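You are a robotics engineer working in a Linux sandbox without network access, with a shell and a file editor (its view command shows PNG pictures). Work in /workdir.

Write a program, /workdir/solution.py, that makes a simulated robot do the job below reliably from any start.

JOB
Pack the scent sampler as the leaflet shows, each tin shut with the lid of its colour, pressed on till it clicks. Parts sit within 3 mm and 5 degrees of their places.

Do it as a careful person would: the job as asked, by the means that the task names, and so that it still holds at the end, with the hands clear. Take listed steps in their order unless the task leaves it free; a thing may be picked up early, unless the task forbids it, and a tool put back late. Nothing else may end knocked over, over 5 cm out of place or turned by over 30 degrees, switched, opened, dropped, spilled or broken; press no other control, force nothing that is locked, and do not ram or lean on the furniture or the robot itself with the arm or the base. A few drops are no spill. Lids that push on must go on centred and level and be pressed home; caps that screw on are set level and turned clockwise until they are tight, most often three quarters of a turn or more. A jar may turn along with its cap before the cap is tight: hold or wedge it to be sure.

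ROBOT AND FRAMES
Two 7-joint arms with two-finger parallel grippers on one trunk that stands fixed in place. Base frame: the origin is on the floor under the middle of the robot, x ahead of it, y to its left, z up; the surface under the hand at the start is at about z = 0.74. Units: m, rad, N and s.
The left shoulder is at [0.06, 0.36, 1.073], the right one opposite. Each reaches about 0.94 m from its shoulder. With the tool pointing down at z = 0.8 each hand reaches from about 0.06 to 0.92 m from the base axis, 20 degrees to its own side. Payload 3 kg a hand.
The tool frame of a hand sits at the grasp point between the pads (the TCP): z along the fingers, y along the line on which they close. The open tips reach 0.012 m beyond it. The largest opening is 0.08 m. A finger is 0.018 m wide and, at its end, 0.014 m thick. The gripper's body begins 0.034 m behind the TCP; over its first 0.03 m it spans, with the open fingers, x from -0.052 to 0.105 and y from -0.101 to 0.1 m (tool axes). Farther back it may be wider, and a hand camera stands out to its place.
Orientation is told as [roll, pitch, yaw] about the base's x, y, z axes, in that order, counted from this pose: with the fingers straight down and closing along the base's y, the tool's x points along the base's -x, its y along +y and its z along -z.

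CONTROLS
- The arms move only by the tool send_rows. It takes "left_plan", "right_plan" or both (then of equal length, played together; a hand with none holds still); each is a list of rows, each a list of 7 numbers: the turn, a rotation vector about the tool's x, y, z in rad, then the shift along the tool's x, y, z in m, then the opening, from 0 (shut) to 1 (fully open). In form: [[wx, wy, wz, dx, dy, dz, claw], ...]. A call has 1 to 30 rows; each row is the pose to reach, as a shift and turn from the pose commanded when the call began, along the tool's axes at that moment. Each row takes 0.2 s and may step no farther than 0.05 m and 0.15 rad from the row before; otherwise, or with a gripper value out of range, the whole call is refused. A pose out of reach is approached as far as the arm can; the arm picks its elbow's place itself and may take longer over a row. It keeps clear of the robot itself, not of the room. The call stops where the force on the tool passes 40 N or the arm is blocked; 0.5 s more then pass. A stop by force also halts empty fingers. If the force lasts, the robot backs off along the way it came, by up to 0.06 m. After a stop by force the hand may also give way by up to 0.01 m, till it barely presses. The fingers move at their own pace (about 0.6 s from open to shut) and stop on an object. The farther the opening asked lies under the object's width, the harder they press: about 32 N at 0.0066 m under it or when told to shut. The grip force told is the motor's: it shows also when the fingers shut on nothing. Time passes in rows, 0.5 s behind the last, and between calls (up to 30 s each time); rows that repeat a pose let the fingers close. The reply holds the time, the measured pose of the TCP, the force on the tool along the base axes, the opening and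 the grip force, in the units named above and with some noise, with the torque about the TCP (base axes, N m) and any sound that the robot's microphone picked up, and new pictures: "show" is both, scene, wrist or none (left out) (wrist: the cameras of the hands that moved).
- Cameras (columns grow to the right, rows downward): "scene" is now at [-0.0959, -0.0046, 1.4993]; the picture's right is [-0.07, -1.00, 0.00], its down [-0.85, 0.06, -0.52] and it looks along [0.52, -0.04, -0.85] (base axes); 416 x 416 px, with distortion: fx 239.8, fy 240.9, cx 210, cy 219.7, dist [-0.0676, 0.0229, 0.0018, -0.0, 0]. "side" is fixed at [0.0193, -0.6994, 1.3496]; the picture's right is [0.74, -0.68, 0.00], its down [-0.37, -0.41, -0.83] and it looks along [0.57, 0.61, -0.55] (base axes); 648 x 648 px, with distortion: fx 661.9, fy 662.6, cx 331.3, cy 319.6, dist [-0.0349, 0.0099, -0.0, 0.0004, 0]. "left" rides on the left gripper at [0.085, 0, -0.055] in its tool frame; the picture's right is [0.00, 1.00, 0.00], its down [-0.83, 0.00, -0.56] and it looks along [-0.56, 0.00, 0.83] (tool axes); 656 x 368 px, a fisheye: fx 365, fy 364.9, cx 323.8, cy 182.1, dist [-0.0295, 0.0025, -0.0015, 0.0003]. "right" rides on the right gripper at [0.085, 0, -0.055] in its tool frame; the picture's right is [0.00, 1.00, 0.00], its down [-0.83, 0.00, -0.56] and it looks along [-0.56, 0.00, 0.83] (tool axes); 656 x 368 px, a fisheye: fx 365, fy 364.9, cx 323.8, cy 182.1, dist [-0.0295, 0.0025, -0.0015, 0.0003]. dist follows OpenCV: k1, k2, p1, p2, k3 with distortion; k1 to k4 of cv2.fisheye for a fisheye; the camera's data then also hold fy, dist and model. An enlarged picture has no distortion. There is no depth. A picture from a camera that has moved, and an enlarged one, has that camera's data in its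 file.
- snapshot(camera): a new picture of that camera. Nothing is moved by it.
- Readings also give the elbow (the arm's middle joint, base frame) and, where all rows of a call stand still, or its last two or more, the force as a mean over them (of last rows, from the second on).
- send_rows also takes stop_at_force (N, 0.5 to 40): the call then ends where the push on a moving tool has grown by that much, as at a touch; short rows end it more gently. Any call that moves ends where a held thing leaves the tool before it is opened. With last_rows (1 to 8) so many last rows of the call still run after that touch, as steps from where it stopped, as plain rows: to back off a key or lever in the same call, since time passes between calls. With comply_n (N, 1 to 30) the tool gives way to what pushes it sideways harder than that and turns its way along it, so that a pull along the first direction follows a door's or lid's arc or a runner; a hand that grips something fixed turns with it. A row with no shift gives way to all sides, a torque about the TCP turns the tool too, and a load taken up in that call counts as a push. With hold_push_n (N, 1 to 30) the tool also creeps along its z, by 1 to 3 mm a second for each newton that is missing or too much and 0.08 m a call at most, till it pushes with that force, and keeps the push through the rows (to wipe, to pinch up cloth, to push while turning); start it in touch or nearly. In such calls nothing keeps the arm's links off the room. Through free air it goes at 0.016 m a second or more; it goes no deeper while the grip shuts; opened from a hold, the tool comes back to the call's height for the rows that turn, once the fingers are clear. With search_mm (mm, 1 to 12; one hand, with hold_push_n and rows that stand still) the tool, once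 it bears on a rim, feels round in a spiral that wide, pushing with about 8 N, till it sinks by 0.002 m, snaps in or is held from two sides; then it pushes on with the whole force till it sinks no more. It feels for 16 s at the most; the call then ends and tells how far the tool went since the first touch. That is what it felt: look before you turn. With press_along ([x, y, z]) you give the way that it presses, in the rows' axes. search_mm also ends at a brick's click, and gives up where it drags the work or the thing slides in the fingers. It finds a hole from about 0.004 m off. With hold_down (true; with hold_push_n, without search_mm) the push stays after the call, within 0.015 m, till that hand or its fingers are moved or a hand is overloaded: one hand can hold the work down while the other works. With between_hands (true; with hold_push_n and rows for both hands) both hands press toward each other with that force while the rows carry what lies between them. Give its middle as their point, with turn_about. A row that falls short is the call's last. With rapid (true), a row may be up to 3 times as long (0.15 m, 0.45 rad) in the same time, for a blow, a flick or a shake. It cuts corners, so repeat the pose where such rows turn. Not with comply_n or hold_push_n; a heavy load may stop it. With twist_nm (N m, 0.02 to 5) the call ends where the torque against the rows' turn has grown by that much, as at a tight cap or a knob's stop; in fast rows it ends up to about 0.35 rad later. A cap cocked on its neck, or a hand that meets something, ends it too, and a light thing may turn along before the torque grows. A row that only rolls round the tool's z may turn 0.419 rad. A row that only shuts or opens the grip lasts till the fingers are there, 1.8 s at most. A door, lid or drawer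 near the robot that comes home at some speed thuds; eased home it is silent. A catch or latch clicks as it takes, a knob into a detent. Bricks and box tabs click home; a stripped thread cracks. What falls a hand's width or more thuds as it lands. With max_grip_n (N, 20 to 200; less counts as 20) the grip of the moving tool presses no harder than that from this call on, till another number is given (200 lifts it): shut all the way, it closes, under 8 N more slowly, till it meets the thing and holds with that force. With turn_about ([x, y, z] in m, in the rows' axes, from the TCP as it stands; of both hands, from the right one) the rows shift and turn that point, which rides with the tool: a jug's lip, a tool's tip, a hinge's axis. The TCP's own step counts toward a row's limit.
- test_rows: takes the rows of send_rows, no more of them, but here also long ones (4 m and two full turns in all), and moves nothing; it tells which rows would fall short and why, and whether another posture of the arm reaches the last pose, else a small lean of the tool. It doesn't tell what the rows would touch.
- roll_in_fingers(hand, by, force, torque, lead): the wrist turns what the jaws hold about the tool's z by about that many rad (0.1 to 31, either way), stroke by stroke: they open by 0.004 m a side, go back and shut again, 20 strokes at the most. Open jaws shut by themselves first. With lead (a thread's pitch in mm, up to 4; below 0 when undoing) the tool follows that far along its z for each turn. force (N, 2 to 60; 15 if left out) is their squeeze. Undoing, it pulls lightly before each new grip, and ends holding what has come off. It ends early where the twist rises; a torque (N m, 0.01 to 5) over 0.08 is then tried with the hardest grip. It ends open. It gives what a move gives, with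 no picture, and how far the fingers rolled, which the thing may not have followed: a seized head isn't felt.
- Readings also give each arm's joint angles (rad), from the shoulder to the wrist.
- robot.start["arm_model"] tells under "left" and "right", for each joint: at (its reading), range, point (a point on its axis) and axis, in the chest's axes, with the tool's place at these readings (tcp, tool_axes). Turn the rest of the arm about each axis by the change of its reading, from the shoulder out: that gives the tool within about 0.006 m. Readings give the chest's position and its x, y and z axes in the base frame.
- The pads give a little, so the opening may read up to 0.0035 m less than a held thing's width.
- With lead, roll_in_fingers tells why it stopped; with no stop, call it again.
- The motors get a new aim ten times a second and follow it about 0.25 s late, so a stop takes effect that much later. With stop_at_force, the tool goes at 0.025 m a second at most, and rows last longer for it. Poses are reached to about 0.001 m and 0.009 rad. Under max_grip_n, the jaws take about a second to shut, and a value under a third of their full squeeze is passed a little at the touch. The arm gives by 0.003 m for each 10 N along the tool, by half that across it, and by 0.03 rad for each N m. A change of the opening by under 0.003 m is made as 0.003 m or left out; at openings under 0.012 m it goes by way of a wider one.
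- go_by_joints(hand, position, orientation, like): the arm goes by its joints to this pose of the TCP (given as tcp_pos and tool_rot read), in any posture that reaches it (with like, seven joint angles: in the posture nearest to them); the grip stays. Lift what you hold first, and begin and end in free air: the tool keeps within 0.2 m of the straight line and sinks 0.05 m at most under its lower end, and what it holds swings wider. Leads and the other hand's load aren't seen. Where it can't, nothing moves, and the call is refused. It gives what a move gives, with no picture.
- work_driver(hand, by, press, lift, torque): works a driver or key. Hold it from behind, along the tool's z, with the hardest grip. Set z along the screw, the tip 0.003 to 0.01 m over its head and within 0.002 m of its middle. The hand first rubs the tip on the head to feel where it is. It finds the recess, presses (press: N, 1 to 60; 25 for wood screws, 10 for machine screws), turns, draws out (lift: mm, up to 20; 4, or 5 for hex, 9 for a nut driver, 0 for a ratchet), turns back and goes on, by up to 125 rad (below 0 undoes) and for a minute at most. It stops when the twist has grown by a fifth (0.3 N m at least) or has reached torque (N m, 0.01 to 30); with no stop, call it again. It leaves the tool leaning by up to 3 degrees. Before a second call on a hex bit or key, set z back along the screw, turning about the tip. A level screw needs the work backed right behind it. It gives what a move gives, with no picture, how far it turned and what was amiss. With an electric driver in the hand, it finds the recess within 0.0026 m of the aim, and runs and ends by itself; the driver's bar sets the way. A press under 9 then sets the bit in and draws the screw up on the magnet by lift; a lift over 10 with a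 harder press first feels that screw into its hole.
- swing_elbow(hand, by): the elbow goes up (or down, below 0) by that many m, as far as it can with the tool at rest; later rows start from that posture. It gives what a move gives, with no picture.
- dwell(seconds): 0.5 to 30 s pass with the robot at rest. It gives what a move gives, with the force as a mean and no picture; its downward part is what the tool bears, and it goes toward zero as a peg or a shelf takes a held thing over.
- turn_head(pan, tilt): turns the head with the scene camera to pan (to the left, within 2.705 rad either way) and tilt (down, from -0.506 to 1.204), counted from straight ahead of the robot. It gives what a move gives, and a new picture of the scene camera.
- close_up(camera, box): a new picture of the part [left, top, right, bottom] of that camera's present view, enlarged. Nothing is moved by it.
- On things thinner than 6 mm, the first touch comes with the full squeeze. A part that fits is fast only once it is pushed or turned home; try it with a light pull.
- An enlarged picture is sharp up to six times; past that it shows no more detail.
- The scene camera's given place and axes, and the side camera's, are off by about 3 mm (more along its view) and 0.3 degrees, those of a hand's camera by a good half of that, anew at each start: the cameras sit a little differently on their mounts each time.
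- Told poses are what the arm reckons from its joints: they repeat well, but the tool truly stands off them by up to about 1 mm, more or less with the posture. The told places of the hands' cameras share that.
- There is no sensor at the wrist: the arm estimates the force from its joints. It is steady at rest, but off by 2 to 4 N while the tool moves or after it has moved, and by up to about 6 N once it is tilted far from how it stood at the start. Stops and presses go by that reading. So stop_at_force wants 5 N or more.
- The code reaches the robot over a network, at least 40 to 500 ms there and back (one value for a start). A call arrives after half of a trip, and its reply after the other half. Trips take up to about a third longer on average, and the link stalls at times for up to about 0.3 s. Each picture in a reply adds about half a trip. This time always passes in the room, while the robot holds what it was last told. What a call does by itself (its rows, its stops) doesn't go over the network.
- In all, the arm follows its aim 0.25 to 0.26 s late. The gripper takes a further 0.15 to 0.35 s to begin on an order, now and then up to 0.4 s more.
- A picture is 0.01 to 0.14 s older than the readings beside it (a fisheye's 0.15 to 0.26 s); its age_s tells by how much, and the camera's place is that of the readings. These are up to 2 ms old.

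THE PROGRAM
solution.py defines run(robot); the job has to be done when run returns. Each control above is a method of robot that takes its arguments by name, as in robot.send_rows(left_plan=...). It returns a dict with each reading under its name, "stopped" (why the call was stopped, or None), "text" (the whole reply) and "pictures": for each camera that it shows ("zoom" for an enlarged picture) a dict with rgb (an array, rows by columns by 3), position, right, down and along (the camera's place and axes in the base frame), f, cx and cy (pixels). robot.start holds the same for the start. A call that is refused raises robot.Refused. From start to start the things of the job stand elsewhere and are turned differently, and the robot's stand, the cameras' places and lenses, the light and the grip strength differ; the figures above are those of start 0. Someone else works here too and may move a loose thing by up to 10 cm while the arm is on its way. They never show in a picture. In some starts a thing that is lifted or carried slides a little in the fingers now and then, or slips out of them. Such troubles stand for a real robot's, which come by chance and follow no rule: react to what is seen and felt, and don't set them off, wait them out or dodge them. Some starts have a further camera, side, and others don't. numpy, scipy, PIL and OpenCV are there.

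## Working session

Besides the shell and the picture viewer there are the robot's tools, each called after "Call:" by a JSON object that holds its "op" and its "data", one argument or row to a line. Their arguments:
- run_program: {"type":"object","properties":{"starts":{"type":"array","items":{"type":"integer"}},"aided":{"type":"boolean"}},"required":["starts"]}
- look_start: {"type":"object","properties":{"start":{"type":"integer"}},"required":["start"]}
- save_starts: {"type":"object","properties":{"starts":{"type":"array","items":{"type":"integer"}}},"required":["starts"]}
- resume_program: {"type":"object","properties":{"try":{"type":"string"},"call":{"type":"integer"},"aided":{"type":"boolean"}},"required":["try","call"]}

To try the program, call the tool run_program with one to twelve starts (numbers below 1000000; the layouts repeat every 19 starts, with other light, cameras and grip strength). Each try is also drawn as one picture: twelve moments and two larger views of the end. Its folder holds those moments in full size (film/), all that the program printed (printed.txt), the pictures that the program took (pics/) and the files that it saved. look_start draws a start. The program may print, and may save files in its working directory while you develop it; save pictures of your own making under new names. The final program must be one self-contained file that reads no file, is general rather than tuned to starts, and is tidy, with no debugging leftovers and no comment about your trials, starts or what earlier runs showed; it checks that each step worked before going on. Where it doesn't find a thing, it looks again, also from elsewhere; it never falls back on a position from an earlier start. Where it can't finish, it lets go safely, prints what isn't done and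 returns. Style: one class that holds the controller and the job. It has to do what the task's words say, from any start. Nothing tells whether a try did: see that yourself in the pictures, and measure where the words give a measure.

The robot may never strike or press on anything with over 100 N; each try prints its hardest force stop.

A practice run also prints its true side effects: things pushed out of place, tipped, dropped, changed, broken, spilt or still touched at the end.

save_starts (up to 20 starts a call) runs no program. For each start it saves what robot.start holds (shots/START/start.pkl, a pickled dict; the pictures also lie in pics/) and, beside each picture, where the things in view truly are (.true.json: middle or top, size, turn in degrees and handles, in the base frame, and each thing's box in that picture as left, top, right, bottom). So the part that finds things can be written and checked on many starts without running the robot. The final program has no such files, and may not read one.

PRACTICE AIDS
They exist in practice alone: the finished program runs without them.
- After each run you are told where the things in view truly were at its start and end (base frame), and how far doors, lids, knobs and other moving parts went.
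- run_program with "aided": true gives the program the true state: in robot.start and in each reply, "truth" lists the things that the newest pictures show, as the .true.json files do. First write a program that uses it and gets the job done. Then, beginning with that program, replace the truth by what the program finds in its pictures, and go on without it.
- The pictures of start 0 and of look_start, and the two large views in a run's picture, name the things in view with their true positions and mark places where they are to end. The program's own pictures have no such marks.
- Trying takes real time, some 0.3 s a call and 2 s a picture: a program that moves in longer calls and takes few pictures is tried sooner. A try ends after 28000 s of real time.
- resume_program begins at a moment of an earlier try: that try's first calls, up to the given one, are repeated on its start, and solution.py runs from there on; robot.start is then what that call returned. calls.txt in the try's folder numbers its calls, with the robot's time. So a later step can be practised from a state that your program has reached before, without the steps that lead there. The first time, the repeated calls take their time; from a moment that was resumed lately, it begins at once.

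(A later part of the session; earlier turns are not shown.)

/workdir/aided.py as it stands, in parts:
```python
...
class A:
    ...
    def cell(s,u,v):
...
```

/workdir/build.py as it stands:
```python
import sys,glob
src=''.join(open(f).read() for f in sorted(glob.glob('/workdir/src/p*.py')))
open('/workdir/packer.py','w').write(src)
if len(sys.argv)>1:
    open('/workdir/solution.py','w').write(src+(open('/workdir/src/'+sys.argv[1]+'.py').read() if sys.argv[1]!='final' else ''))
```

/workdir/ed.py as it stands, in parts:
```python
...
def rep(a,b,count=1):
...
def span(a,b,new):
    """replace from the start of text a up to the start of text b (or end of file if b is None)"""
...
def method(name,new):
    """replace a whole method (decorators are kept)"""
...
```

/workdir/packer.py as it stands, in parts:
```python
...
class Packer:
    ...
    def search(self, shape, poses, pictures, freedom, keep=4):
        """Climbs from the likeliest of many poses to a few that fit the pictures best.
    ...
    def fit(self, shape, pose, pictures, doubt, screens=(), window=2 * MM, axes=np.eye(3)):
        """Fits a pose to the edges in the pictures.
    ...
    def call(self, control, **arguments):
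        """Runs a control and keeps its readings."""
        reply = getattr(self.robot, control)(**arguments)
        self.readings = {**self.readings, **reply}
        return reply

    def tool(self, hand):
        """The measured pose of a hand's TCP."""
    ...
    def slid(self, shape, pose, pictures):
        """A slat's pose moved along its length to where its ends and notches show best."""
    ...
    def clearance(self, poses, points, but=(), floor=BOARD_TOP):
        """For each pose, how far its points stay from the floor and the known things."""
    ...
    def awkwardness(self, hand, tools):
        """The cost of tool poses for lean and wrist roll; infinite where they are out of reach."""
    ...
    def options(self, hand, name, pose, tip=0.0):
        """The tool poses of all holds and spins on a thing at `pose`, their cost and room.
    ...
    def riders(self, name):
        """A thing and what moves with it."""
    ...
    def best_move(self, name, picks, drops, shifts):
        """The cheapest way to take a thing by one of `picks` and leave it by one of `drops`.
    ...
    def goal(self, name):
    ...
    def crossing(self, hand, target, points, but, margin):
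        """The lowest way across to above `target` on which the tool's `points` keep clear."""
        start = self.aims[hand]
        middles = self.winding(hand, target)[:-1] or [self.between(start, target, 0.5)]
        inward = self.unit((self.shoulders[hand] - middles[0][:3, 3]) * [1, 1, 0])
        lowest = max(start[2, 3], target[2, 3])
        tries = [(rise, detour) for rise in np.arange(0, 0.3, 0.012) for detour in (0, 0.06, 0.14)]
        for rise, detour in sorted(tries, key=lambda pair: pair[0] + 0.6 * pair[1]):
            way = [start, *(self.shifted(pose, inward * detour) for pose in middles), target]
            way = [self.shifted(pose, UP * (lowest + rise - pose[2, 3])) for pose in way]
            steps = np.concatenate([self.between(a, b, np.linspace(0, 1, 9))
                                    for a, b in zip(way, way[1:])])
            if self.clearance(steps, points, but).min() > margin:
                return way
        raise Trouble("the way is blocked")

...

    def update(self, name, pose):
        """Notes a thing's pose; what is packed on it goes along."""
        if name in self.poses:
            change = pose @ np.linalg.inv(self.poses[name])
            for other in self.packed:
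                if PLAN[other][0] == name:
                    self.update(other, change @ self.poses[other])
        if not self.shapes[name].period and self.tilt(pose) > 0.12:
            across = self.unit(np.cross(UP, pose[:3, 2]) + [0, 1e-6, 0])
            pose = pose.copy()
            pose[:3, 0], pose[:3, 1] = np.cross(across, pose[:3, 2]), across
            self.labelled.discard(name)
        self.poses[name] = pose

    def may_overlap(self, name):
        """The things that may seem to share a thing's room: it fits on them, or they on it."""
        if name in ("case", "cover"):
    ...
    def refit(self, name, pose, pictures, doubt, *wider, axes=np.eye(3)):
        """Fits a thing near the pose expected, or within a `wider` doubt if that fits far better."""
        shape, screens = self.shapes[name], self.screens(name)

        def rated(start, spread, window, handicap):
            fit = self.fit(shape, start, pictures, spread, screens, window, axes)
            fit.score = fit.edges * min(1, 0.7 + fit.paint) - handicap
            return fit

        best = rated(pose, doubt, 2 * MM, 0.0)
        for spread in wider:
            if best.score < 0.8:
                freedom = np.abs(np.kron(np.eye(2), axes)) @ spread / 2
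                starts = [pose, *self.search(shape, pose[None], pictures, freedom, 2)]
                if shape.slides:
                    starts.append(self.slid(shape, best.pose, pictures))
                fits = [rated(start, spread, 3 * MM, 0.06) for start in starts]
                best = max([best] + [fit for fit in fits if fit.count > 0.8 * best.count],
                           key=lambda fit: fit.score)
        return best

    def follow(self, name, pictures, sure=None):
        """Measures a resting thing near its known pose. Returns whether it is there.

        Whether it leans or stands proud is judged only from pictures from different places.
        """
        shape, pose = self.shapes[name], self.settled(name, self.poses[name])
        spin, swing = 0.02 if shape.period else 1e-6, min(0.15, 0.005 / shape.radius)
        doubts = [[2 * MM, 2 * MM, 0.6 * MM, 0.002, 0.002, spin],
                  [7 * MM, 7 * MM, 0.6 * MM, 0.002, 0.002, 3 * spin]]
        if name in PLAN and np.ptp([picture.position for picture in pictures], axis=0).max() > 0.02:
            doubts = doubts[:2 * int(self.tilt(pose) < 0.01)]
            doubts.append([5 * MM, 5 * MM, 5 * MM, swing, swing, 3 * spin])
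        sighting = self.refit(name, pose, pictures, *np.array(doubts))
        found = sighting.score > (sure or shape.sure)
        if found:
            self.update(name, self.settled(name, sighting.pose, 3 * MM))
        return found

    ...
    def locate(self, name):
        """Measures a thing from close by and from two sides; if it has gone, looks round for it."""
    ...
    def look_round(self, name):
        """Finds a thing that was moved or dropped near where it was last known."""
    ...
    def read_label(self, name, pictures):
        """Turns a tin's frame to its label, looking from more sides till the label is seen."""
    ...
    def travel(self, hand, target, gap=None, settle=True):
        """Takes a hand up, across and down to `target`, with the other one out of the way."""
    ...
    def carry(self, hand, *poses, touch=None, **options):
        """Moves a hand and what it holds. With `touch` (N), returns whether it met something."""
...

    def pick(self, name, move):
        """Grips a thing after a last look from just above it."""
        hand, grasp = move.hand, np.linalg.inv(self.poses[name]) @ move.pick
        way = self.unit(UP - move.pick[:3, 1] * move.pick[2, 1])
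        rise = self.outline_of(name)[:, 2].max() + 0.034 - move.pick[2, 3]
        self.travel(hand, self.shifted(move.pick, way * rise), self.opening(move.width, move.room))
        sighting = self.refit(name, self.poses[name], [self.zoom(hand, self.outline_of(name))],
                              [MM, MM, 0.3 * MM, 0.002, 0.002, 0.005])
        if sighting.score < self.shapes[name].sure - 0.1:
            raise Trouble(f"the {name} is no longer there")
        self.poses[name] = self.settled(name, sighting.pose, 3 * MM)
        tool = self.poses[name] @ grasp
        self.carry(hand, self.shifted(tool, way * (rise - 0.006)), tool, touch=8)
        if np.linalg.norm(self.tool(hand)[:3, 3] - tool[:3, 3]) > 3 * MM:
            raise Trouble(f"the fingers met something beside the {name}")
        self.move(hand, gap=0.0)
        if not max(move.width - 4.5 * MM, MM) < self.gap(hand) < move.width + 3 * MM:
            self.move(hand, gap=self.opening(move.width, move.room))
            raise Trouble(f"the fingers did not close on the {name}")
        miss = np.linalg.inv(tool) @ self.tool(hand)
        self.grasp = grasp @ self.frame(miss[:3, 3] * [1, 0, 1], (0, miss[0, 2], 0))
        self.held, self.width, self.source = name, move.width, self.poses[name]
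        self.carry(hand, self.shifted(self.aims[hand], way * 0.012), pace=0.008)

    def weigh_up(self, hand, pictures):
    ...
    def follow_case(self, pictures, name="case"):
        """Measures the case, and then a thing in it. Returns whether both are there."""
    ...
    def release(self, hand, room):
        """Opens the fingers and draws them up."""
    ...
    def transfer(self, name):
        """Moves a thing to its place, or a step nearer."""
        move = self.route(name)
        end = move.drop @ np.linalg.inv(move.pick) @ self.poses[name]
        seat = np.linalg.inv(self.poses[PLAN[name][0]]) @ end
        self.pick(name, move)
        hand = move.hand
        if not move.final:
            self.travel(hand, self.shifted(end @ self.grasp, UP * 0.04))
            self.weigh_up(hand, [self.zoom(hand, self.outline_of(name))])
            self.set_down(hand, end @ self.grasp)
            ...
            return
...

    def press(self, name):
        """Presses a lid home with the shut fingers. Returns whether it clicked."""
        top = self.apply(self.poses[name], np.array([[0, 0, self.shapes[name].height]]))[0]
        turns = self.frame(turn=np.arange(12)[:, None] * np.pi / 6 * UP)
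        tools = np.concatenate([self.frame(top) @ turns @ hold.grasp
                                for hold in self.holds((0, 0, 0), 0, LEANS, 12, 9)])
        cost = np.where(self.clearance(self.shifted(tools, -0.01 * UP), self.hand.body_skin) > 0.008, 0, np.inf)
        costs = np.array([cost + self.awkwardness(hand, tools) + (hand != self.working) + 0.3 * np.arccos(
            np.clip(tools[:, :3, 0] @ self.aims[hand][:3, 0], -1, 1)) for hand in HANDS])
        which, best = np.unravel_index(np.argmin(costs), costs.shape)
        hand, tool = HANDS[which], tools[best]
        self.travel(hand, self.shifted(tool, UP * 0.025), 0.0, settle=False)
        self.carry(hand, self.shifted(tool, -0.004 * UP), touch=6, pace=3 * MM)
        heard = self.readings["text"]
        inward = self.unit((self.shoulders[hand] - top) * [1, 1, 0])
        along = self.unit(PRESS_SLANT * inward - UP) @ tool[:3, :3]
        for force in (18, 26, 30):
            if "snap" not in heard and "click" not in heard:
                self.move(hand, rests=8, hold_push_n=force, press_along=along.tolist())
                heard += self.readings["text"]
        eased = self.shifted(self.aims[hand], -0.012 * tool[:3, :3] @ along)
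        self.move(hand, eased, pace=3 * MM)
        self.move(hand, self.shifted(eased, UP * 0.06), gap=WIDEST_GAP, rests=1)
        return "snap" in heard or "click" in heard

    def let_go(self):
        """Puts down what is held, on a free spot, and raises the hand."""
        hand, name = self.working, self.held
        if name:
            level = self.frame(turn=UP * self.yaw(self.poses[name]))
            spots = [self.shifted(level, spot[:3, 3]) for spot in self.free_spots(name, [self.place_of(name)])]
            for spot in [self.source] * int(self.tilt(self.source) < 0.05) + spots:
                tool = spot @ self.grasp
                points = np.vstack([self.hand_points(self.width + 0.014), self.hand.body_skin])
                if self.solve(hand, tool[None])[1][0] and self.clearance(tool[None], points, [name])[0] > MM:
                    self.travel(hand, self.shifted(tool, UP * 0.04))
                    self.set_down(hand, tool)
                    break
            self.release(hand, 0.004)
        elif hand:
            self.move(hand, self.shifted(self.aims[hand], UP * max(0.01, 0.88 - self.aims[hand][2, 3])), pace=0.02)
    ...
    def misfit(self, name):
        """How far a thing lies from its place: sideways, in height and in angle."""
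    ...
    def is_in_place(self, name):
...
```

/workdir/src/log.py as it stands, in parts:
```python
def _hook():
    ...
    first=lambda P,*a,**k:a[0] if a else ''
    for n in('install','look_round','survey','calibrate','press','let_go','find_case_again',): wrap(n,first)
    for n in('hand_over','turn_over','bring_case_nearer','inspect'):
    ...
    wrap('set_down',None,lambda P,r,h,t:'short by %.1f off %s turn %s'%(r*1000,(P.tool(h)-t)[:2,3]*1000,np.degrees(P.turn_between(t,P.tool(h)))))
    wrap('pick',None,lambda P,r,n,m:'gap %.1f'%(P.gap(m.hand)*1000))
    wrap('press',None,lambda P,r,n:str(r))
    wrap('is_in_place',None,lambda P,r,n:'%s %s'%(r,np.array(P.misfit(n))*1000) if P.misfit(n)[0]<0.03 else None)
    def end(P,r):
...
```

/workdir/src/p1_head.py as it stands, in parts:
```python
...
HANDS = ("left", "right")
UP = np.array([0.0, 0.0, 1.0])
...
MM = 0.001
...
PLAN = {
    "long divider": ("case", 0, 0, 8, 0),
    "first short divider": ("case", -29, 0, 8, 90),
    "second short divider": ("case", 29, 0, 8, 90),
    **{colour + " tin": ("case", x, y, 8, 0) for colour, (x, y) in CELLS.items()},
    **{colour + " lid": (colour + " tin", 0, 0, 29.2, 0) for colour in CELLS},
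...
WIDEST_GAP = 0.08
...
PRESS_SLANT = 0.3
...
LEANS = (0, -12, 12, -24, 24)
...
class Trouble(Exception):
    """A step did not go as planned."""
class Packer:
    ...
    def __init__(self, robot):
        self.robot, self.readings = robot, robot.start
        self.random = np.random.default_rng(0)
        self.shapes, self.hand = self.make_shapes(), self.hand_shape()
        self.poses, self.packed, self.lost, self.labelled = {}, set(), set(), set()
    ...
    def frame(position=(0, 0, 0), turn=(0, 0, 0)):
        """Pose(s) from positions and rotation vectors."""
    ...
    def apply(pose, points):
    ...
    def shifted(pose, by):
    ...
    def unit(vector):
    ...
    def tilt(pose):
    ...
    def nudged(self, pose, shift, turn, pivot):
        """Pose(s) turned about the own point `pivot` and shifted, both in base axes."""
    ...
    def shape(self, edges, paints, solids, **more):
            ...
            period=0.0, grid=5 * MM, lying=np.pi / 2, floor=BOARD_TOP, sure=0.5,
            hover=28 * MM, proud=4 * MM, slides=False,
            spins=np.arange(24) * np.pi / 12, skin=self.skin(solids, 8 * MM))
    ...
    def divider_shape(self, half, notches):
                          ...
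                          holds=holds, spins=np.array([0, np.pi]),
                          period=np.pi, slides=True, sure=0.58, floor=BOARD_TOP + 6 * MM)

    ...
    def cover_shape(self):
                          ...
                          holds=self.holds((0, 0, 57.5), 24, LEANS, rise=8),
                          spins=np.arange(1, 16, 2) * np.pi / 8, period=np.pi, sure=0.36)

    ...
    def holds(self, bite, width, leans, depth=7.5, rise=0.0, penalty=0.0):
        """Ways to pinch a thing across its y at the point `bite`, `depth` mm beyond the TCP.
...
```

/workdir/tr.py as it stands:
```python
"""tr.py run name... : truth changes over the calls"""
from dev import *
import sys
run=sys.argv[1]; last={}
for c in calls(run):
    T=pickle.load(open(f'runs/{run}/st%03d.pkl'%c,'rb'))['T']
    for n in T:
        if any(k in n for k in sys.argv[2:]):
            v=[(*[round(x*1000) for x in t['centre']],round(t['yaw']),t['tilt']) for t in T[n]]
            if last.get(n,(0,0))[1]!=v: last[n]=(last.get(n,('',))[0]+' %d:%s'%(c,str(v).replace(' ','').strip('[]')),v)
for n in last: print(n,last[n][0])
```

```bash
cd /workdir && cat > e2.py <<'EOF'
from ed import *
span('''        best = rated(pose, doubt, 2 * MM, 0.0)''','''    def follow(self''','''        best, to_base = rated(pose, doubt, 2 * MM, 0.0), np.kron(np.eye(2), axes)
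        for spread in wider:
            if best.score < 0.86:
                steps = self.random.normal(size=(1000, 6)) * spread @ to_base.T
                cloud = self.nudged(pose, steps[:, :3], steps[:, 3:], shape.centre)
                starts = [pose, *self.search(shape, cloud, pictures, np.abs(to_base) @ spread / 4, 3)]
                if shape.slides:
                    starts.append(self.slid(shape, best.pose, pictures))
                fits = [rated(start, spread, 2 * MM, 0.04) for start in starts]
                best = max([best] + [fit for fit in fits if fit.count > 0.8 * best.count],
                           key=lambda fit: fit.score)
        return best

''')
EOF
python e2.py && python build.py && time timeout 560 python t11.py 014_start26
```

```text
50 long divider 0.88 [ 1.6 -1.  -0.2] 0.1/88 3.2/85 0.3/84 9.4/83 27.1/84 27.1/84 9.4/83 0.3/84
72 first short  0.86 [-1.7 -0.9 -0.2] 0.0/86 2.9/84 0.5/84 1.3/82 0.9/83 12.0/79 1.9/83 4.4/84
100 second short 0.86 [-2.1 -0.5 -0.1] 0.0/86 3.0/85 1.3/83 1.7/84 0.9/83 0.7/83 5.1/82 1.4/83
124 purple tin 0.90 [-1.1 -0.8 -0.9] 0.2/92 0.4/88 0.3/92 0.4/88 0.4/88 0.4/88 0.4/88 0.4/88
193 pink tin 0.84 [ 0.1 -0.1 -0.7] 0.2/86 0.5/83 0.4/87 0.5/83 0.5/83 0.5/82 0.5/83 0.6/79
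215 purple lid 0.88 [-0.3 -0.  -1.9] 0.0/92 0.1/88 0.1/92 0.2/88 0.0/88 0.0/88 0.0/88 0.2/88
305 pink lid 0.87 [ 0.2  0.4 -1.7] 0.0/90 0.0/87 0.1/91 0.0/87 0.0/87 0.0/87 0.0/87 0.1/87
331 match pot 0.85 [-0.6  0.7 -0.5] 0.2/87 0.8/83 0.4/87 0.8/84 0.8/84 0.9/84 0.9/84 0.9/83
352 snuffer bell 0.82 [ 1.  -0.1  0.1] 0.0/86 0.1/82 0.1/86 0.3/83 0.1/82 0.1/82 0.4/81 0.4/81
378 cover 0.57 [ 6.   5.4 -2.7] 0.3/62 12.2/52 2.9/60 2.2/57 2.9/60 0.5/57 12.0/49 35.0/44
real	0m24.121s
user	0m36.728s
sys	0m0.355s
```

```bash
cd /workdir && grep -n "install purple tin" -A 48 runs/014_start26/log.txt | cut -c1-190; python tr.py 014_start26 tin "sampler case"
```

```text
84:106 install purple tin
85-106  locate purple tin
86-115   refit purple tin e0.83 p0.97 n119 [704.  205.6 770.9] y1.0 t0.0 |err [-0.  -0.4  0.9] y-119 t0
87-115  read_label purple tin
88-115  read_label True [704.  205.6 770.9] y120.0 t0.0 |err [-0.  -0.4  0.9] y0 t0
89-115  transfer purple tin
90-115   route left final=True cost 0.7 pick [704.  205.6 791.9] lean 0 yaw -90 drop [653.5  16.4 799.7] lean 0 yaw 60 room 27.9 5.0
91-115   pick purple tin
92-117    refit purple tin e0.90 p0.97 n59 [703.  205.8 771. ] y120.0 t0.0 |err [-1.  -0.2  1. ] y-0 t0
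93-120   pick gap 46.0
94-120   align left
95-120    crossing z 0.871
96-124    refit purple tin e0.88 p0.97 n54 [655.   15.4 849.8] y-90.1 t0.1 |err [0.  0.4 1.8] y-0 t0
97-124    refit case e0.60 p0.80 n121 [615.8 -41.2 767.1] y-88.8 t0.0 |err [0.8 0.8 0.1] y1 t0
98-126   call stopped in row 13 (left hand): F [652.1  17.5 802. ] F[1.  0.9 1.5] []
99-126   set_down short by 1.4
100-130  refit case e0.59 p0.71 n119 [616.  -41.2 767.2] y-89.1 t0.0 |err [1.  0.8 0.2] y1 t0
101-130  refit purple tin e0.82 p0.95 n104 [652.4  16.6 778.5] y-88.8 t0.0 |err [0.4 0.6 0.5] y0 t0
102-130  is_in_place True [0.8 0.3 0.7]
103-130 install orange tin
104-130  locate orange tin
105-137   refit orange tin e0.90 p0.97 n118 [677.4 303.1 771.4] y-1.7 t0.0 |err [-0.6  0.1  1.4] y88 t0
106-137  read_label orange tin
107-137  read_label True [677.4 303.1 771.4] y-90.0 t0.0 |err [-0.6  0.1  1.4] y0 t0
108-137  transfer orange tin
109-137   route left final=True cost 0.0 pick [677.4 303.1 792.4] lean 0 yaw -15 drop [653.9 -98.7 799.2] lean 0 yaw -14 room 28.4 5.0
110-137   pick orange tin
111-140    refit orange tin e0.91 p0.97 n59 [677.9 303.  771.6] y-90.0 t0.0 |err [-0.1 -0.   1.6] y0 t0
112-143   pick gap 46.2
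113-143   align left
114-143    crossing z 0.869
115-147    refit orange tin e0.87 p0.82 n53 [653.  -99.7 848.2] y-88.9 t0.2 |err [-0.  -0.7  2.2] y0 t0
116-147    refit case e0.65 p0.80 n110 [615.7 -40.9 767.2] y-89.4 t0.0 |err [0.7 1.1 0.2] y1 t0
117-149   call stopped in row 13 (left hand): F [652.4 -97.3 800.4] F[0.5 1.  2.4] []
118-149   set_down short by 1.5
119-153  refit case e0.67 p0.79 n114 [615.8 -42.1 767.2] y-89.9 t0.0 |err [ 0.8 -0.1  0.2] y0 t0
120-153  refit orange tin e0.88 p0.83 n102 [653.2 -98.7 778.5] y-89.3 t0.0 |err [ 0.2 -0.7  0.5] y1 t0
121-153  is_in_place True [1.3 0.3 0.2]
122-153 install green tin
123-153  locate green tin
124-160   refit green tin e0.90 p0.97 n118 [587.9 218.2 771.4] y0.5 t0.0 |err [-0.1  0.2  1.4] y90 t0
125-160  read_label green tin
126-160  read_label True [587.9 218.2 771.4] y-90.0 t0.0 |err [-0.1  0.2  1.4] y0 t0
127-160  transfer green tin
128-160   route left final=True cost 0.0 pick [587.9 218.2 792.4] lean 0 yaw -30 drop [ 594.9 -100.1  799.2] lean 0 yaw -30 room 16.5 5.0
129-160   pick green tin
130-163    refit green tin e0.91 p0.97 n59 [587.8 218.  771.6] y-90.0 t0.0 |err [-0.2  0.   1.6] y-0 t0
131-166   pick gap 46.5
132-166   align left
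sampler case  2:(615,-42,767,-90,0)
pink tin  2:(588,303,770,-90,0) 192:(593,15,847,-91,0) 198:(592,16,778,-90,0) 310:(592,16,778,-89,0) 318:(591,17,778,-89,0) 384:(591,16,778,-89,0)
green tin  2:(588,218,770,-90,0) 169:(594,-100,847,-90,0) 170:(594,-100,846,-90,0) 175:(594,-100,778,-90,0) 283:(593,-98,778,-90,0)
orange tin  2:(678,303,770,-90,0) 146:(653,-99,846,-89,0) 152:(653,-98,778,-90,0) 256:(651,-97,778,-90,0)
purple tin  2:(704,206,770,120,0) 123:(655,15,848,-90,0) 129:(652,16,778,-89,0) 228:(650,17,778,-89,0)
```

```bash
cd /workdir && cat > e3.py <<'EOF'
from ed import *
rep("hover=28 * MM, proud=4 * MM, slides=False,","hover=28 * MM, proud=4 * MM, slides=False, good=0.86,")
rep("period=np.pi, slides=True, sure=0.58,","period=np.pi, slides=True, sure=0.58, good=0.83,\n                         ")
rep("period=np.pi, sure=0.36)","period=np.pi, sure=0.36, good=0.46)")
rep("if best.score < 0.86:","if best.score < shape.good:")
method('update','''    def update(self, name, pose):
        """Notes a thing's pose; what is packed on it goes along, and so does a shut lid's tin."""
        if name in self.poses:
            change = pose @ np.linalg.inv(self.poses[name])
            for other in self.packed:
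                if PLAN[other][0] == name:
                    self.update(other, change @ self.poses[other])
        for tin in self.riders(name)[1:]:
            self.poses[tin] = self.shifted(self.poses[tin], (pose - self.poses[tin])[:3, 3] * [1, 1, 0])
        if not self.shapes[name].period and self.tilt(pose) > 0.12:
            across = self.unit(np.cross(UP, pose[:3, 2]) + [0, 1e-6, 0])
            pose = pose.copy()
            pose[:3, 0], pose[:3, 1] = np.cross(across, pose[:3, 2]), across
            self.labelled.discard(name)
        self.poses[name] = pose
''')
method('press','''    def press(self, name):
        """Presses a lid home with the shut fingers, harder and harder till it clicks."""
        top = self.apply(self.poses[name], np.array([[0, 0, self.shapes[name].height]]))[0]
        turns = self.frame(turn=np.arange(12)[:, None] * np.pi / 6 * UP)
        tools = np.concatenate([self.frame(top) @ turns @ hold.grasp
                                for hold in self.holds((0, 0, 0), 0, LEANS, 12, 9)])
        room = self.clearance(self.shifted(tools, -0.01 * UP), self.hand.body_skin)
        costs = np.array([np.where(room > 0.008, self.awkwardness(hand, tools), np.inf)
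                          + (hand != self.working)
                          + 0.3 * np.arccos(np.clip(tools[:, :3, 0] @ self.aims[hand][:3, 0], -1, 1))
                          for hand in HANDS])
        if not np.isfinite(costs).any():
            raise Trouble(f"no hand can press on the {name}")
        which, best = np.unravel_index(np.argmin(costs), costs.shape)
        hand, tool = HANDS[which], tools[best]
        inward = self.unit((self.shoulders[hand] - top) * [1, 1, 0])
        way = self.unit(PRESS_SLANT * inward - UP)
        self.travel(hand, self.shifted(tool, UP * 0.025), 0.0, settle=False)
        self.clicks = 0
        self.carry(hand, self.shifted(tool, -0.004 * UP), touch=6, pace=3 * MM)
        for force in (18, 26, 30):
            if not self.clicks:
                self.move(hand, rests=8, hold_push_n=force, press_along=(way @ tool[:3, :3]).tolist())
        if not self.clicks:
            self.carry(hand, self.shifted(self.aims[hand], 3 * MM * way), touch=6, pace=MM)
        eased = self.shifted(self.aims[hand], -0.012 * way)
        self.move(hand, eased, pace=3 * MM)
        self.move(hand, self.shifted(eased, UP * 0.06), gap=WIDEST_GAP, rests=1)
        if not self.clicks:
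            raise Trouble(f"the {name} did not click")

    def centre_tin(self, lid):
        """Slides a shut tin by its lid to the middle of its cell."""
        picks = [self.options(hand, lid, self.poses[lid]) for hand in HANDS]
        move = self.best_move(lid, picks, picks, [0])
        if not np.isfinite(move.cost):
            raise Trouble(f"no hand can get at the {lid}")
        way = (self.goal(PLAN[lid][0]) - self.poses[lid])[:3, 3] * [1, 1, 0]
        self.grip(lid, move)
        self.carry(move.hand, self.shifted(self.aims[move.hand], way), touch=8, pace=MM, rests=1)
        self.release(move.hand, move.room)
''')
rep('''        self.readings = {**self.readings, **reply}
''','''        self.readings = {**self.readings, **reply}
        self.clicks += any(line.startswith("heard") and ("snap" in line or "click" in line)
                           for line in reply["text"].splitlines())
''')
rep('''        self.random = np.random.default_rng(0)
''','''        self.random, self.clicks = np.random.default_rng(0), 0
''')
rep('''    def pick(self, name, move):
        """Grips a thing after a last look from just above it."""''','''    def grip(self, name, move):
        """Grips a thing after a last look from just above it. Returns the way to lift it."""''')
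rep('''        self.carry(hand, self.shifted(self.aims[hand], way * 0.012), pace=0.008)
''','''        return way
''')
rep('''        self.pick(name, move)
        hand = move.hand
''','''        hand, way = move.hand, self.grip(name, move)
        self.carry(hand, self.shifted(self.aims[hand], way * 0.012), pace=0.008)
''')
method('install','''    def advance(self, name):
        """Looks at a part and does the next thing it needs. Returns whether it needed nothing."""
        pictures = self.locate(name)
        if self.misfit(name)[0] < 0.03:
            self.follow_case(pictures)
        for other in sorted(self.lost):
            self.look_round(other)
        if name.endswith("lid") and name in self.packed:
            if self.is_in_place(PLAN[name][0]):
                return True
            self.centre_tin(name)
        elif not self.is_in_place(name):
            if name.endswith("tin") and name not in self.labelled and self.tilt(self.poses[name]) < 0.12:
                self.read_label(name, pictures)
            self.transfer(name)
        elif name.endswith("lid"):
            self.press(name)
            self.packed.add(name)
        else:
            self.packed.add(name)
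            return True
        return False

    def install(self, name):
        """Brings one part to its place and makes sure of it, starting afresh after any trouble."""
        for _ in range(14):
            try:
                if self.advance(name):
                    return
            except (Trouble, self.robot.Refused) as trouble:
                print(f"Trying again: {trouble}")
                self.let_go()
        raise Trouble(f"the {name} could not be put in its place")
''')
EOF
python e3.py && grep -h "heard" runs/014_start26/log.txt | head -5; sed -i "s/wrap('pick',None/wrap('grip',None/; s/'press','let_go'/'press','centre_tin','let_go'/; s/    wrap('press',None,lambda P,r,n:str(r))//" src/log.py && python build.py log
```

```text
224   call  [651.3  15.8 810.9] F[ 0.   2.3 18.9] ['heard: snap']
251   call  [653.4 -99.4 811.1] F[ 0.8 -0.8 27.5] ['heard: snap']
279   call  [ 593.9 -101.4  811.1] F[ 1.6  1.2 18.9] ['heard: snap']
314   call  [592.8  15.  811.1] F[ 0.1  0.5 16.6] ['heard: snap']
```

```bash
cd /workdir && python - <<'EOF'
from ed import *
rep('''        if self.misfit(name)[0] < 0.03:
            self.follow_case(pictures)
''','''        if self.misfit(name)[0] < 0.03:
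            self.follow_case(pictures, name)
''')
EOF
python build.py log && python -c "import solution" 2>&1 | tail -3; rm -f log.txt
```

```text
(no output)
```

Call:
{"op": "run_program", "data": {
  "starts": [20,21,22,25],
  "aided": true
}}

```text
start 20: the program ran to its end; ended at 922 s after 499 calls; force stops 0; side effects: none; picture: runs/016_start20/film.png
truly, at the start (base frame, m): sampler case middle [0.571, -0.076, 0.767], turned -180.0 degrees; long divider middle [0.543, -0.312, 0.769], turned -90.0 degrees; short divider middle [0.463, -0.312, 0.769], turned -90.0 degrees; short divider middle [0.503, -0.312, 0.769], turned -90.0 degrees; pink tin middle [0.588, 0.303, 0.77], turned -90.0 degrees; green tin middle [0.588, 0.218, 0.77], turned -90.0 degrees; orange tin middle [0.694, 0.305, 0.77], turned 134.0 degrees; purple tin middle [0.691, 0.218, 0.77], turned -94.0 degrees; match pot middle [0.62, 0.117, 0.772], turned -88.0 degrees; snuffer bell middle [0.711, 0.111, 0.772], turned 176.0 degrees; case cover middle [0.733, -0.387, 0.785], turned 102.0 degrees; pink lid middle [0.526, 0.138, 0.757], turned -90.0 degrees; green lid middle [0.483, 0.308, 0.757], turned -90.0 degrees; orange lid middle [0.523, 0.054, 0.757], turned 156.0 degrees; purple lid middle [0.483, 0.223, 0.757], turned -90.0 degrees; divider stand middle [0.503, -0.312, 0.758], turned -90.0 degrees
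truly, at the end (base frame, m): sampler case middle [0.562, -0.077, 0.767], turned -179.0 degrees; long divider middle [0.561, -0.085, 0.771], turned -179.0 degrees; short divider middle [0.463, -0.312, 0.769], turned -90.0 degrees; short divider middle [0.503, -0.312, 0.769], turned -90.0 degrees; pink tin middle [0.588, 0.303, 0.77], turned -90.0 degrees; green tin middle [0.588, 0.218, 0.77], turned -90.0 degrees; orange tin middle [0.694, 0.305, 0.77], turned 134.0 degrees; purple tin middle [0.691, 0.218, 0.77], turned -94.0 degrees; match pot middle [0.62, 0.117, 0.772], turned -88.0 degrees; snuffer bell middle [0.711, 0.111, 0.772], turned 176.0 degrees; case cover middle [0.733, -0.387, 0.785], turned 102.0 degrees; pink lid middle [0.526, 0.138, 0.757], turned -90.0 degrees; green lid middle [0.483, 0.308, 0.757], turned -90.0 degrees; orange lid middle [0.523, 0.054, 0.757], turned 156.0 degrees; purple lid middle [0.483, 0.223, 0.757], turned -90.0 degrees; divider stand middle [0.503, -0.312, 0.758], turned -90.0 degrees
Trying again: the long divider does not go into its place
Trying again: the long divider does not go into its place
Trying again: the long divider does not go into its place
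Trying again: the long divider does not go into its place
Trying again: the long divider does not go into its place
Stopped: the long divider could not be put in its place. Not done: long divider, first short divider, second short divider, purple tin, orange tin, green tin, pink tin, purple lid, orange lid, green lid, pink lid, match pot, snuffer bell, cover

start 21: the program ran to its end; ended at 928 s after 418 calls; force stops 0; side effects: none; picture: runs/016_start21/film.png
truly, at the start (base frame, m): sampler case middle [0.665, -0.092, 0.767], turned -90.0 degrees; long divider middle [0.593, -0.362, 0.769], turned -90.0 degrees; short divider middle [0.513, -0.362, 0.769], turned -90.0 degrees; short divider middle [0.553, -0.362, 0.769], turned -90.0 degrees; pink tin middle [0.792, 0.184, 0.77], turned -45.0 degrees; green tin middle [0.668, 0.145, 0.77], turned 16.0 degrees; orange tin middle [0.713, 0.273, 0.77], turned 140.0 degrees; purple tin middle [0.81, 0.271, 0.766], turned -117.0 degrees; match pot middle [0.614, 0.072, 0.772], turned 167.0 degrees; snuffer bell middle [0.704, 0.066, 0.772], turned -57.0 degrees; case cover middle [0.708, -0.372, 0.787], turned -90.0 degrees; pink lid middle [0.533, 0.088, 0.757], turned -90.0 degrees; green lid middle [0.501, 0.262, 0.757], turned -2.0 degrees; orange lid middle [0.501, 0.005, 0.757], turned 24.0 degrees; purple lid middle [0.533, 0.173, 0.757], turned -90.0 degrees; sampler board middle [0.633, -0.092, 0.746], turned -90.0 degrees
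truly, at the end (base frame, m): sampler case middle [0.647, -0.087, 0.767], turned -85.0 degrees; long divider middle [0.655, -0.087, 0.771], turned 95.0 degrees; short divider middle [0.653, -0.058, 0.771], turned 5.0 degrees; short divider middle [0.548, -0.362, 0.769], turned -90.0 degrees; pink tin middle [0.792, 0.184, 0.77], turned -45.0 degrees; green tin middle [0.668, 0.145, 0.77], turned 16.0 degrees; orange tin middle [0.713, 0.273, 0.77], turned 140.0 degrees; purple tin middle [0.81, 0.271, 0.766], turned -117.0 degrees; match pot middle [0.614, 0.072, 0.772], turned 167.0 degrees; snuffer bell middle [0.704, 0.066, 0.772], turned -57.0 degrees; case cover middle [0.708, -0.372, 0.787], turned -90.0 degrees; pink lid middle [0.533, 0.088, 0.757], turned -90.0 degrees; green lid middle [0.501, 0.262, 0.757], turned -2.0 degrees; orange lid middle [0.501, 0.005, 0.757], turned 24.0 degrees; purple lid middle [0.533, 0.173, 0.757], turned -90.0 degrees; divider stand middle [0.548, -0.362, 0.758], turned -90.0 degrees
Trying again: the first short divider does not go into its place
Stopped: the first short divider could not be put in its place. Not done: first short divider, second short divider, purple tin, orange tin, green tin, pink tin, purple lid, orange lid, green lid, pink lid, match pot, snuffer bell, cover

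start 22: the program ran to its end; ended at 1220 s after 567 calls; force stops 0; side effects: none; picture: runs/016_start22/film.png
truly, at the start (base frame, m): sampler case middle [0.602, -0.013, 0.767], turned 80.0 degrees; long divider middle [0.497, -0.257, 0.769], turned -90.0 degrees; short divider middle [0.417, -0.257, 0.769], turned -90.0 degrees; short divider middle [0.457, -0.257, 0.769], turned -90.0 degrees; pink tin middle [0.508, 0.359, 0.77], turned -163.0 degrees; green tin middle [0.539, 0.273, 0.77], turned -90.0 degrees; orange tin middle [0.667, 0.343, 0.77], turned -39.0 degrees; purple tin middle [0.65, 0.251, 0.77], turned 77.0 degrees; match pot middle [0.539, 0.183, 0.772], turned -90.0 degrees; snuffer bell middle [0.617, 0.175, 0.772], turned -123.0 degrees; case cover middle [0.612, -0.266, 0.787], turned -90.0 degrees; pink lid middle [0.434, 0.193, 0.757], turned -90.0 degrees; green lid middle [0.419, 0.357, 0.757], turned -46.0 degrees; orange lid middle [0.435, 0.108, 0.757], turned -90.0 degrees; purple lid middle [0.434, 0.278, 0.757], turned -90.0 degrees; sampler leaflet middle [0.854, -0.009, 0.873], turned -87.0 degrees
truly, at the end (base frame, m): sampler case middle [0.602, -0.012, 0.767], turned 80.0 degrees; long divider middle [0.594, -0.01, 0.771], turned -100.0 degrees; short divider middle [0.599, 0.018, 0.771], turned -9.0 degrees; short divider middle [0.589, -0.039, 0.771], turned -10.0 degrees; pink tin middle [0.612, -0.072, 0.778], turned 80.0 degrees; green tin middle [0.633, 0.042, 0.778], turned 81.0 degrees; orange tin middle [0.575, 0.05, 0.778], turned 80.0 degrees; purple tin middle [0.556, -0.062, 0.778], turned 83.0 degrees; match pot middle [0.622, -0.016, 0.78], turned -101.0 degrees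; snuffer bell middle [0.566, -0.005, 0.78], turned -134.0 degrees; case cover middle [0.595, -0.01, 0.795], turned -100.0 degrees; pink lid middle [0.612, -0.072, 0.794], turned -85.0 degrees; green lid middle [0.633, 0.042, 0.794], turned -55.0 degrees; orange lid middle [0.575, 0.05, 0.794], turned -82.0 degrees; purple lid middle [0.556, -0.062, 0.794], turned -98.0 degrees; divider stand middle [0.455, -0.258, 0.758], turned -90.0 degrees

start 25: the program ran to its end; ended at 933 s after 385 calls; force stops 0; side effects: none; picture: runs/016_start25/film.png
truly, at the start (base frame, m): sampler case middle [0.746, -0.177, 0.767], turned -89.0 degrees; long divider middle [0.643, -0.462, 0.769], turned -90.0 degrees; short divider middle [0.563, -0.462, 0.769], turned -90.0 degrees; short divider middle [0.603, -0.462, 0.769], turned -90.0 degrees; pink tin middle [0.688, 0.153, 0.77], turned -90.0 degrees; green tin middle [0.688, 0.068, 0.77], turned -90.0 degrees; orange tin middle [0.816, 0.153, 0.77], turned -44.0 degrees; purple tin middle [0.807, 0.05, 0.77], turned 8.0 degrees; match pot middle [0.688, -0.022, 0.772], turned -90.0 degrees; snuffer bell middle [0.778, -0.022, 0.772], turned -90.0 degrees; case cover middle [0.758, -0.472, 0.787], turned -90.0 degrees; pink lid middle [0.583, -0.012, 0.757], turned -90.0 degrees; green lid middle [0.583, 0.158, 0.757], turned -90.0 degrees; orange lid middle [0.541, -0.093, 0.757], turned -4.0 degrees; purple lid middle [0.607, 0.069, 0.757], turned -26.0 degrees; sampler board middle [0.683, -0.192, 0.746], turned -90.0 degrees
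truly, at the end (base frame, m): sampler case middle [0.745, -0.176, 0.767], turned -89.0 degrees; long divider middle [0.753, -0.175, 0.771], turned -89.0 degrees; short divider middle [0.753, -0.146, 0.771], turned 1.0 degrees; short divider middle [0.754, -0.204, 0.771], turned 1.0 degrees; pink tin middle [0.688, 0.153, 0.77], turned -90.0 degrees; green tin middle [0.688, 0.068, 0.77], turned -90.0 degrees; orange tin middle [0.749, 0.094, 0.77], turned -58.0 degrees; purple tin middle [0.781, -0.116, 0.778], turned -88.0 degrees; match pot middle [0.688, -0.022, 0.772], turned -90.0 degrees; snuffer bell middle [0.778, -0.022, 0.772], turned -90.0 degrees; case cover middle [0.758, -0.472, 0.787], turned -90.0 degrees; pink lid middle [0.583, -0.012, 0.757], turned -90.0 degrees; green lid middle [0.583, 0.158, 0.757], turned -90.0 degrees; orange lid middle [0.541, -0.093, 0.757], turned -4.0 degrees; purple lid middle [0.607, 0.069, 0.757], turned -26.0 degrees; divider stand middle [0.601, -0.462, 0.758], turned -91.0 degrees
Trying again: the second short divider does not go into its place
Trying again: row 1 steps farther than a row can; nothing moved
Trying again: row 1 steps farther than a row can; nothing moved
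Trying again: row 1 steps farther than a row can; nothing moved
Trying again: row 1 steps farther than a row can; nothing moved
Trying again: row 1 steps farther than a row can; nothing moved
Trying again: row 1 steps farther than a row can; nothing moved
Trying again: row 1 steps farther than a row can; nothing moved
Trying again: row 1 steps farther than a row can; nothing moved
Trying again: row 1 steps farther than a row can; nothing moved
Trying again: row 1 steps farther than a row can; nothing moved
Trying again: row 1 steps farther than a row can; nothing moved
Trying again: row 1 steps farther than a row can; nothing moved
Trying again: row 1 steps farther than a row can; nothing moved
Stopped: the orange tin could not be put in its place. Not done: orange tin, green tin, pink tin, purple lid, orange lid, green lid, pink lid, match pot, snuffer bell, cover
```

```bash
cd /workdir && sed -n 1,75p runs/016_start20/log.txt | cut -c1-175
```

```text
  0 calibrate left
  1 calibrate [-2.3 -0.   0.8]
  1 calibrate right
  2 calibrate [ 1.  -1.6 -1.2]
  2 survey ['leaflet', 'case', 'long divider', 'first short divider', 'second short divider', 'purple tin', 'orange tin', 'green tin', 'pink tin', 'purple lid', 'orange lid', 
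 12  seek leaflet s0.79 [913.3 -14.4 872.8] y-93.5 t0.0
 12  seek case s0.72 [569.8 -77.1 767. ] y-179.9 t0.0 |err [-1.2 -1.1  0. ] y0 t0
 12  seek long divider s0.82 [ 542.4 -312.3  769. ] y90.0 t0.0 |err [-0.6 -0.3  0. ] y-0 t0
 12  seek first short divider s0.91 [ 462.2 -314.   769. ] y89.8 t0.0 |err [-0.8 -2.   0. ] y-0 t0
 12  seek second short divider s0.89 [ 502.9 -315.4  769. ] y90.1 t0.0 |err [-0.1 -3.4  0. ] y0 t0
 12  seek purple tin s0.66 [691.3 216.8 770. ] y3.3 t0.0 |err [ 0.3 -1.2 -0. ] y97 t0
 12  seek orange tin s0.59 [695.3 304.8 770. ] y3.1 t0.0 |err [ 1.3 -0.2 -0. ] y-131 t0
 12  seek green tin s0.67 [588.2 217.  770. ] y-0.2 t0.0 |err [ 0.2 -1.  -0. ] y90 t0
 12  seek pink tin s0.73 [588.4 302.8 770. ] y-1.0 t0.0 |err [ 0.4 -0.2 -0. ] y89 t0
 12  seek purple lid s0.79 [481.2 221.7 757.2] y1.0 t0.0 |err [-1.8 -1.3  0.2] y91 t0
 12  seek orange lid s0.85 [521.4  52.6 757.2] y0.5 t0.0 |err [-1.6 -1.4  0.2] y-156 t0
 12  seek green lid s0.80 [482.1 306.9 757.2] y-1.7 t0.0 |err [-0.9 -1.1  0.2] y88 t0
 12  seek pink lid s0.85 [524.1 136.6 757.2] y1.6 t0.0 |err [-1.9 -1.4  0.2] y92 t0
 12  seek match pot s0.89 [619.9 115.8 772. ] y-3.3 t0.0 |err [-0.1 -1.2  0. ] y85 t0
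 12  seek snuffer bell s0.73 [710.3 109.3 772. ] y1.5 t0.0 |err [-0.7 -1.7  0. ] y-175 t0
 12  seek cover s0.51 [ 732.  -387.3  787.5] y102.0 t0.0 |err [-1.  -0.3  2.5] y0 t5
 12 install long divider
 18  refit long divider e0.85 p0.98 n325 [ 542.6 -311.6  769.9] y90.1 t0.1 |err [-0.4  0.4  0.9] y0 t0
 18  route right final=True cost 0.5 pick [ 542.6 -326.6  781.5] lean 0 yaw 90 drop [554.8 -85.1 783.5] lean 0 yaw 0 room 4.5 11.5
 20  refit long divider e0.94 p0.97 n114 [ 542.8 -310.4  769. ] y90.1 t0.0 |err [-0.2  1.6  0. ] y0 t0
 22  grip gap 3.3
 27  refit long divider e0.88 p0.69 n75 [568.2 -84.8 841. ] y0.3 t0.3 |err [0.2 0.2 0. ] y0 t1
 27  refit case e0.66 p0.98 n280 [569.8 -76.2 766.9] y-179.2 t0.0 |err [-1.2 -0.2 -0.1] y1 t0
 29  set_down short by 19.1 off [-0.2  0.4] turn [-0.3 -0.2  0. ]
 33  refit long divider e0.88 p0.73 n79 [569.3 -83.8 840.9] y0.8 t0.4 |err [ 0.3  0.2 -0.1] y-0 t0
 33  refit case e0.68 p0.98 n278 [569.8 -75.9 767.2] y-179.1 t0.0 |err [-0.2  0.1  0.2] y1 t0
 35  set_down short by 0.1 off [0.  0.4] turn [0.3 0.1 0.2]
 43  refit long divider e0.75 p0.89 n338 [566.6 -85.1 778.2] y1.1 t0.8 |err [-3.4 -1.1  7.2] y0 t0
 43  refit case e0.64 p0.40 n282 [569.9 -74.8 768. ] y-179.4 t0.0 |err [-0.1  1.2  1. ] y1 t0
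 43  refit long divider e0.75 p0.89 n341 [566.3 -85.2 778.4] y1.1 t0.8 |err [-3.7 -1.2  7.4] y0 t0
 43  is_in_place False [ 4.4  7.4 13.8]
 43  route right final=True cost 0.1 pick [551.4 -85.6 791.1] lean 1 yaw 1 drop [555.  -83.  783.5] lean 0 yaw 1 room 18.8 11.5
 46  refit long divider e0.78 p0.83 n112 [564.1 -84.2 778.3] y0.9 t0.8 |err [-5.9 -0.2  7.3] y-0 t0
 48  grip gap 2.6
 52  refit long divider e0.89 p0.74 n85 [575.9 -82.3 834.2] y1.1 t1.3 |err [-0.1  0.7  0.2] y0 t0
 52  refit case e0.67 p0.95 n282 [570.2 -75.7 766.2] y-179.3 t0.0 |err [ 0.2  1.3 -0.8] y-0 t0
 55  refit long divider e0.86 p0.74 n87 [570.7 -83.5 840.7] y0.7 t0.4 |err [-0.3  0.5  0.7] y1 t1
 55  refit case e0.67 p0.98 n290 [570.3 -75.7 766.4] y-179.3 t0.0 |err [ 0.3  1.3 -0.6] y-0 t0
 57  set_down short by 7.8 off [-0.3 -0.5] turn [ 0.1 -0.3 -0.1]
 61  refit long divider e0.85 p0.74 n91 [570.6 -83.3 841. ] y0.7 t0.3 |err [-0.4  0.7 -1. ] y1 t6
 61  refit case e0.67 p0.90 n289 [570.2 -75.7 766.4] y-179.2 t0.0 |err [ 0.2  1.3 -0.6] y-0 t0
 63  set_down short by 8.2 off [ 0.4 -0.3] turn [-0.2  0.2 -0.1]
 67  refit long divider e0.84 p0.74 n86 [570.1 -84.  840.6] y0.7 t0.3 |err [ 0.1  1.  -1.4] y1 t6
 67  refit case e0.68 p0.91 n312 [570.3 -75.6 766.3] y-179.2 t0.0 |err [ 0.3  1.4 -0.7] y-0 t0
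 69  set_down short by 8.1 off [0.3 0. ] turn [ 0.1 -0.3  0. ]
 73  refit long divider e0.84 p0.74 n85 [570.  -83.4 841.1] y0.7 t0.4 |err [-0.   0.6 -1.9] y1 t7
 73  refit case e0.65 p0.98 n295 [570.3 -75.7 766.4] y-179.3 t0.0 |err [ 0.3  1.3 -0.6] y-0 t0
 75  set_down short by 7.8 off [0.3 0.1] turn [-0.2  0.3  0. ]
 76  let_go 
 79   set_down short by 5.7 off [ 0.5 -0.6] turn [ 0.2 -0.   0.3]
 87  refit long divider e0.71 p0.90 n356 [563.7 -84.6 785.4] y0.3 t4.9 |err [0.7 0.4 3.4] y-1 t8
 87  refit case e0.59 p0.63 n311 [569.5 -75.2 767.6] y-179.3 t0.0 |err [-0.5  1.8  0.6] y-0 t0
 87  refit long divider e0.77 p0.93 n358 [563.7 -84.7 786.3] y0.4 t5.9 |err [0.7 0.3 4.3] y-1 t8
 87  is_in_place False [  7.2  15.4 102.7]
 87  route right final=True cost 0.3 pick [550.  -84.8 800.3] lean 6 yaw 0 drop [554.6 -83.3 783.5] lean 0 yaw 1 room 27.4 11.5
 90  refit long divider e0.86 p0.82 n114 [563.3 -84.7 786.5] y1.1 t5.8 |err [0.3 0.3 4.5] y0 t8
 92  grip gap 3.3
 96  refit long divider e0.86 p0.93 n102 [566.2 -83.  829.2] y1.0 t14.5 |err [-2.8  1.  -7.8] y0 t2
 96  refit case e0.67 p0.98 n284 [570.2 -75.6 766.4] y-179.2 t0.0 |err [ 0.2  1.4 -0.6] y-0 t0
 99  refit long divider e0.86 p0.97 n103 [570.2 -83.4 841.2] y0.7 t0.5 |err [ 0.2  0.6 -7.8] y1 t12
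 99  refit case e0.64 p0.97 n260 [570.8 -75.8 766.6] y-179.2 t0.0 |err [ 0.8  1.2 -0.4] y-0 t0
101  set_down short by 17.9 off [-0.2  0.2] turn [ 0.1  0.  -0.1]
105  refit long divider e0.87 p0.97 n99 [571.  -83.5 841.8] y0.7 t0.1 |err [-0.   0.5 -8.2] y1 t12
105  refit case e0.67 p0.92 n260 [570.2 -76.2 767.2] y-178.9 t0.0 |err [0.2 0.8 0.2] y0 t0
107  set_down short by 4.9 off [0.4 0.1] turn [ 0.1 -0.   0.1]
111  refit long divider e0.81 p0.97 n101 [569.9 -84.3 841.3] y1.2 t0.1 |err [ 0.9  0.7 -7.7] y0 t7
111  refit case e0.67 p0.97 n262 [570.  -76.6 767.1] y-178.8 t0.0 |err [0.  0.4 0.1] y0 t0
113  set_down short by 2.2 off [0.5 0.2] turn [ 0.1  0.1 -0.1]
121  refit long divider e0.77 p0.95 n303 [571.1 -85.2 776.2] y0.8 t0.6 |err [ 1.1 -0.2  5.2] y-0 t0
121  refit case e0.66 p0.42 n298 [569.4 -75.3 768. ] y-179.1 t0.0 |err [-0.6  1.7  1. ] y-0 t0
```

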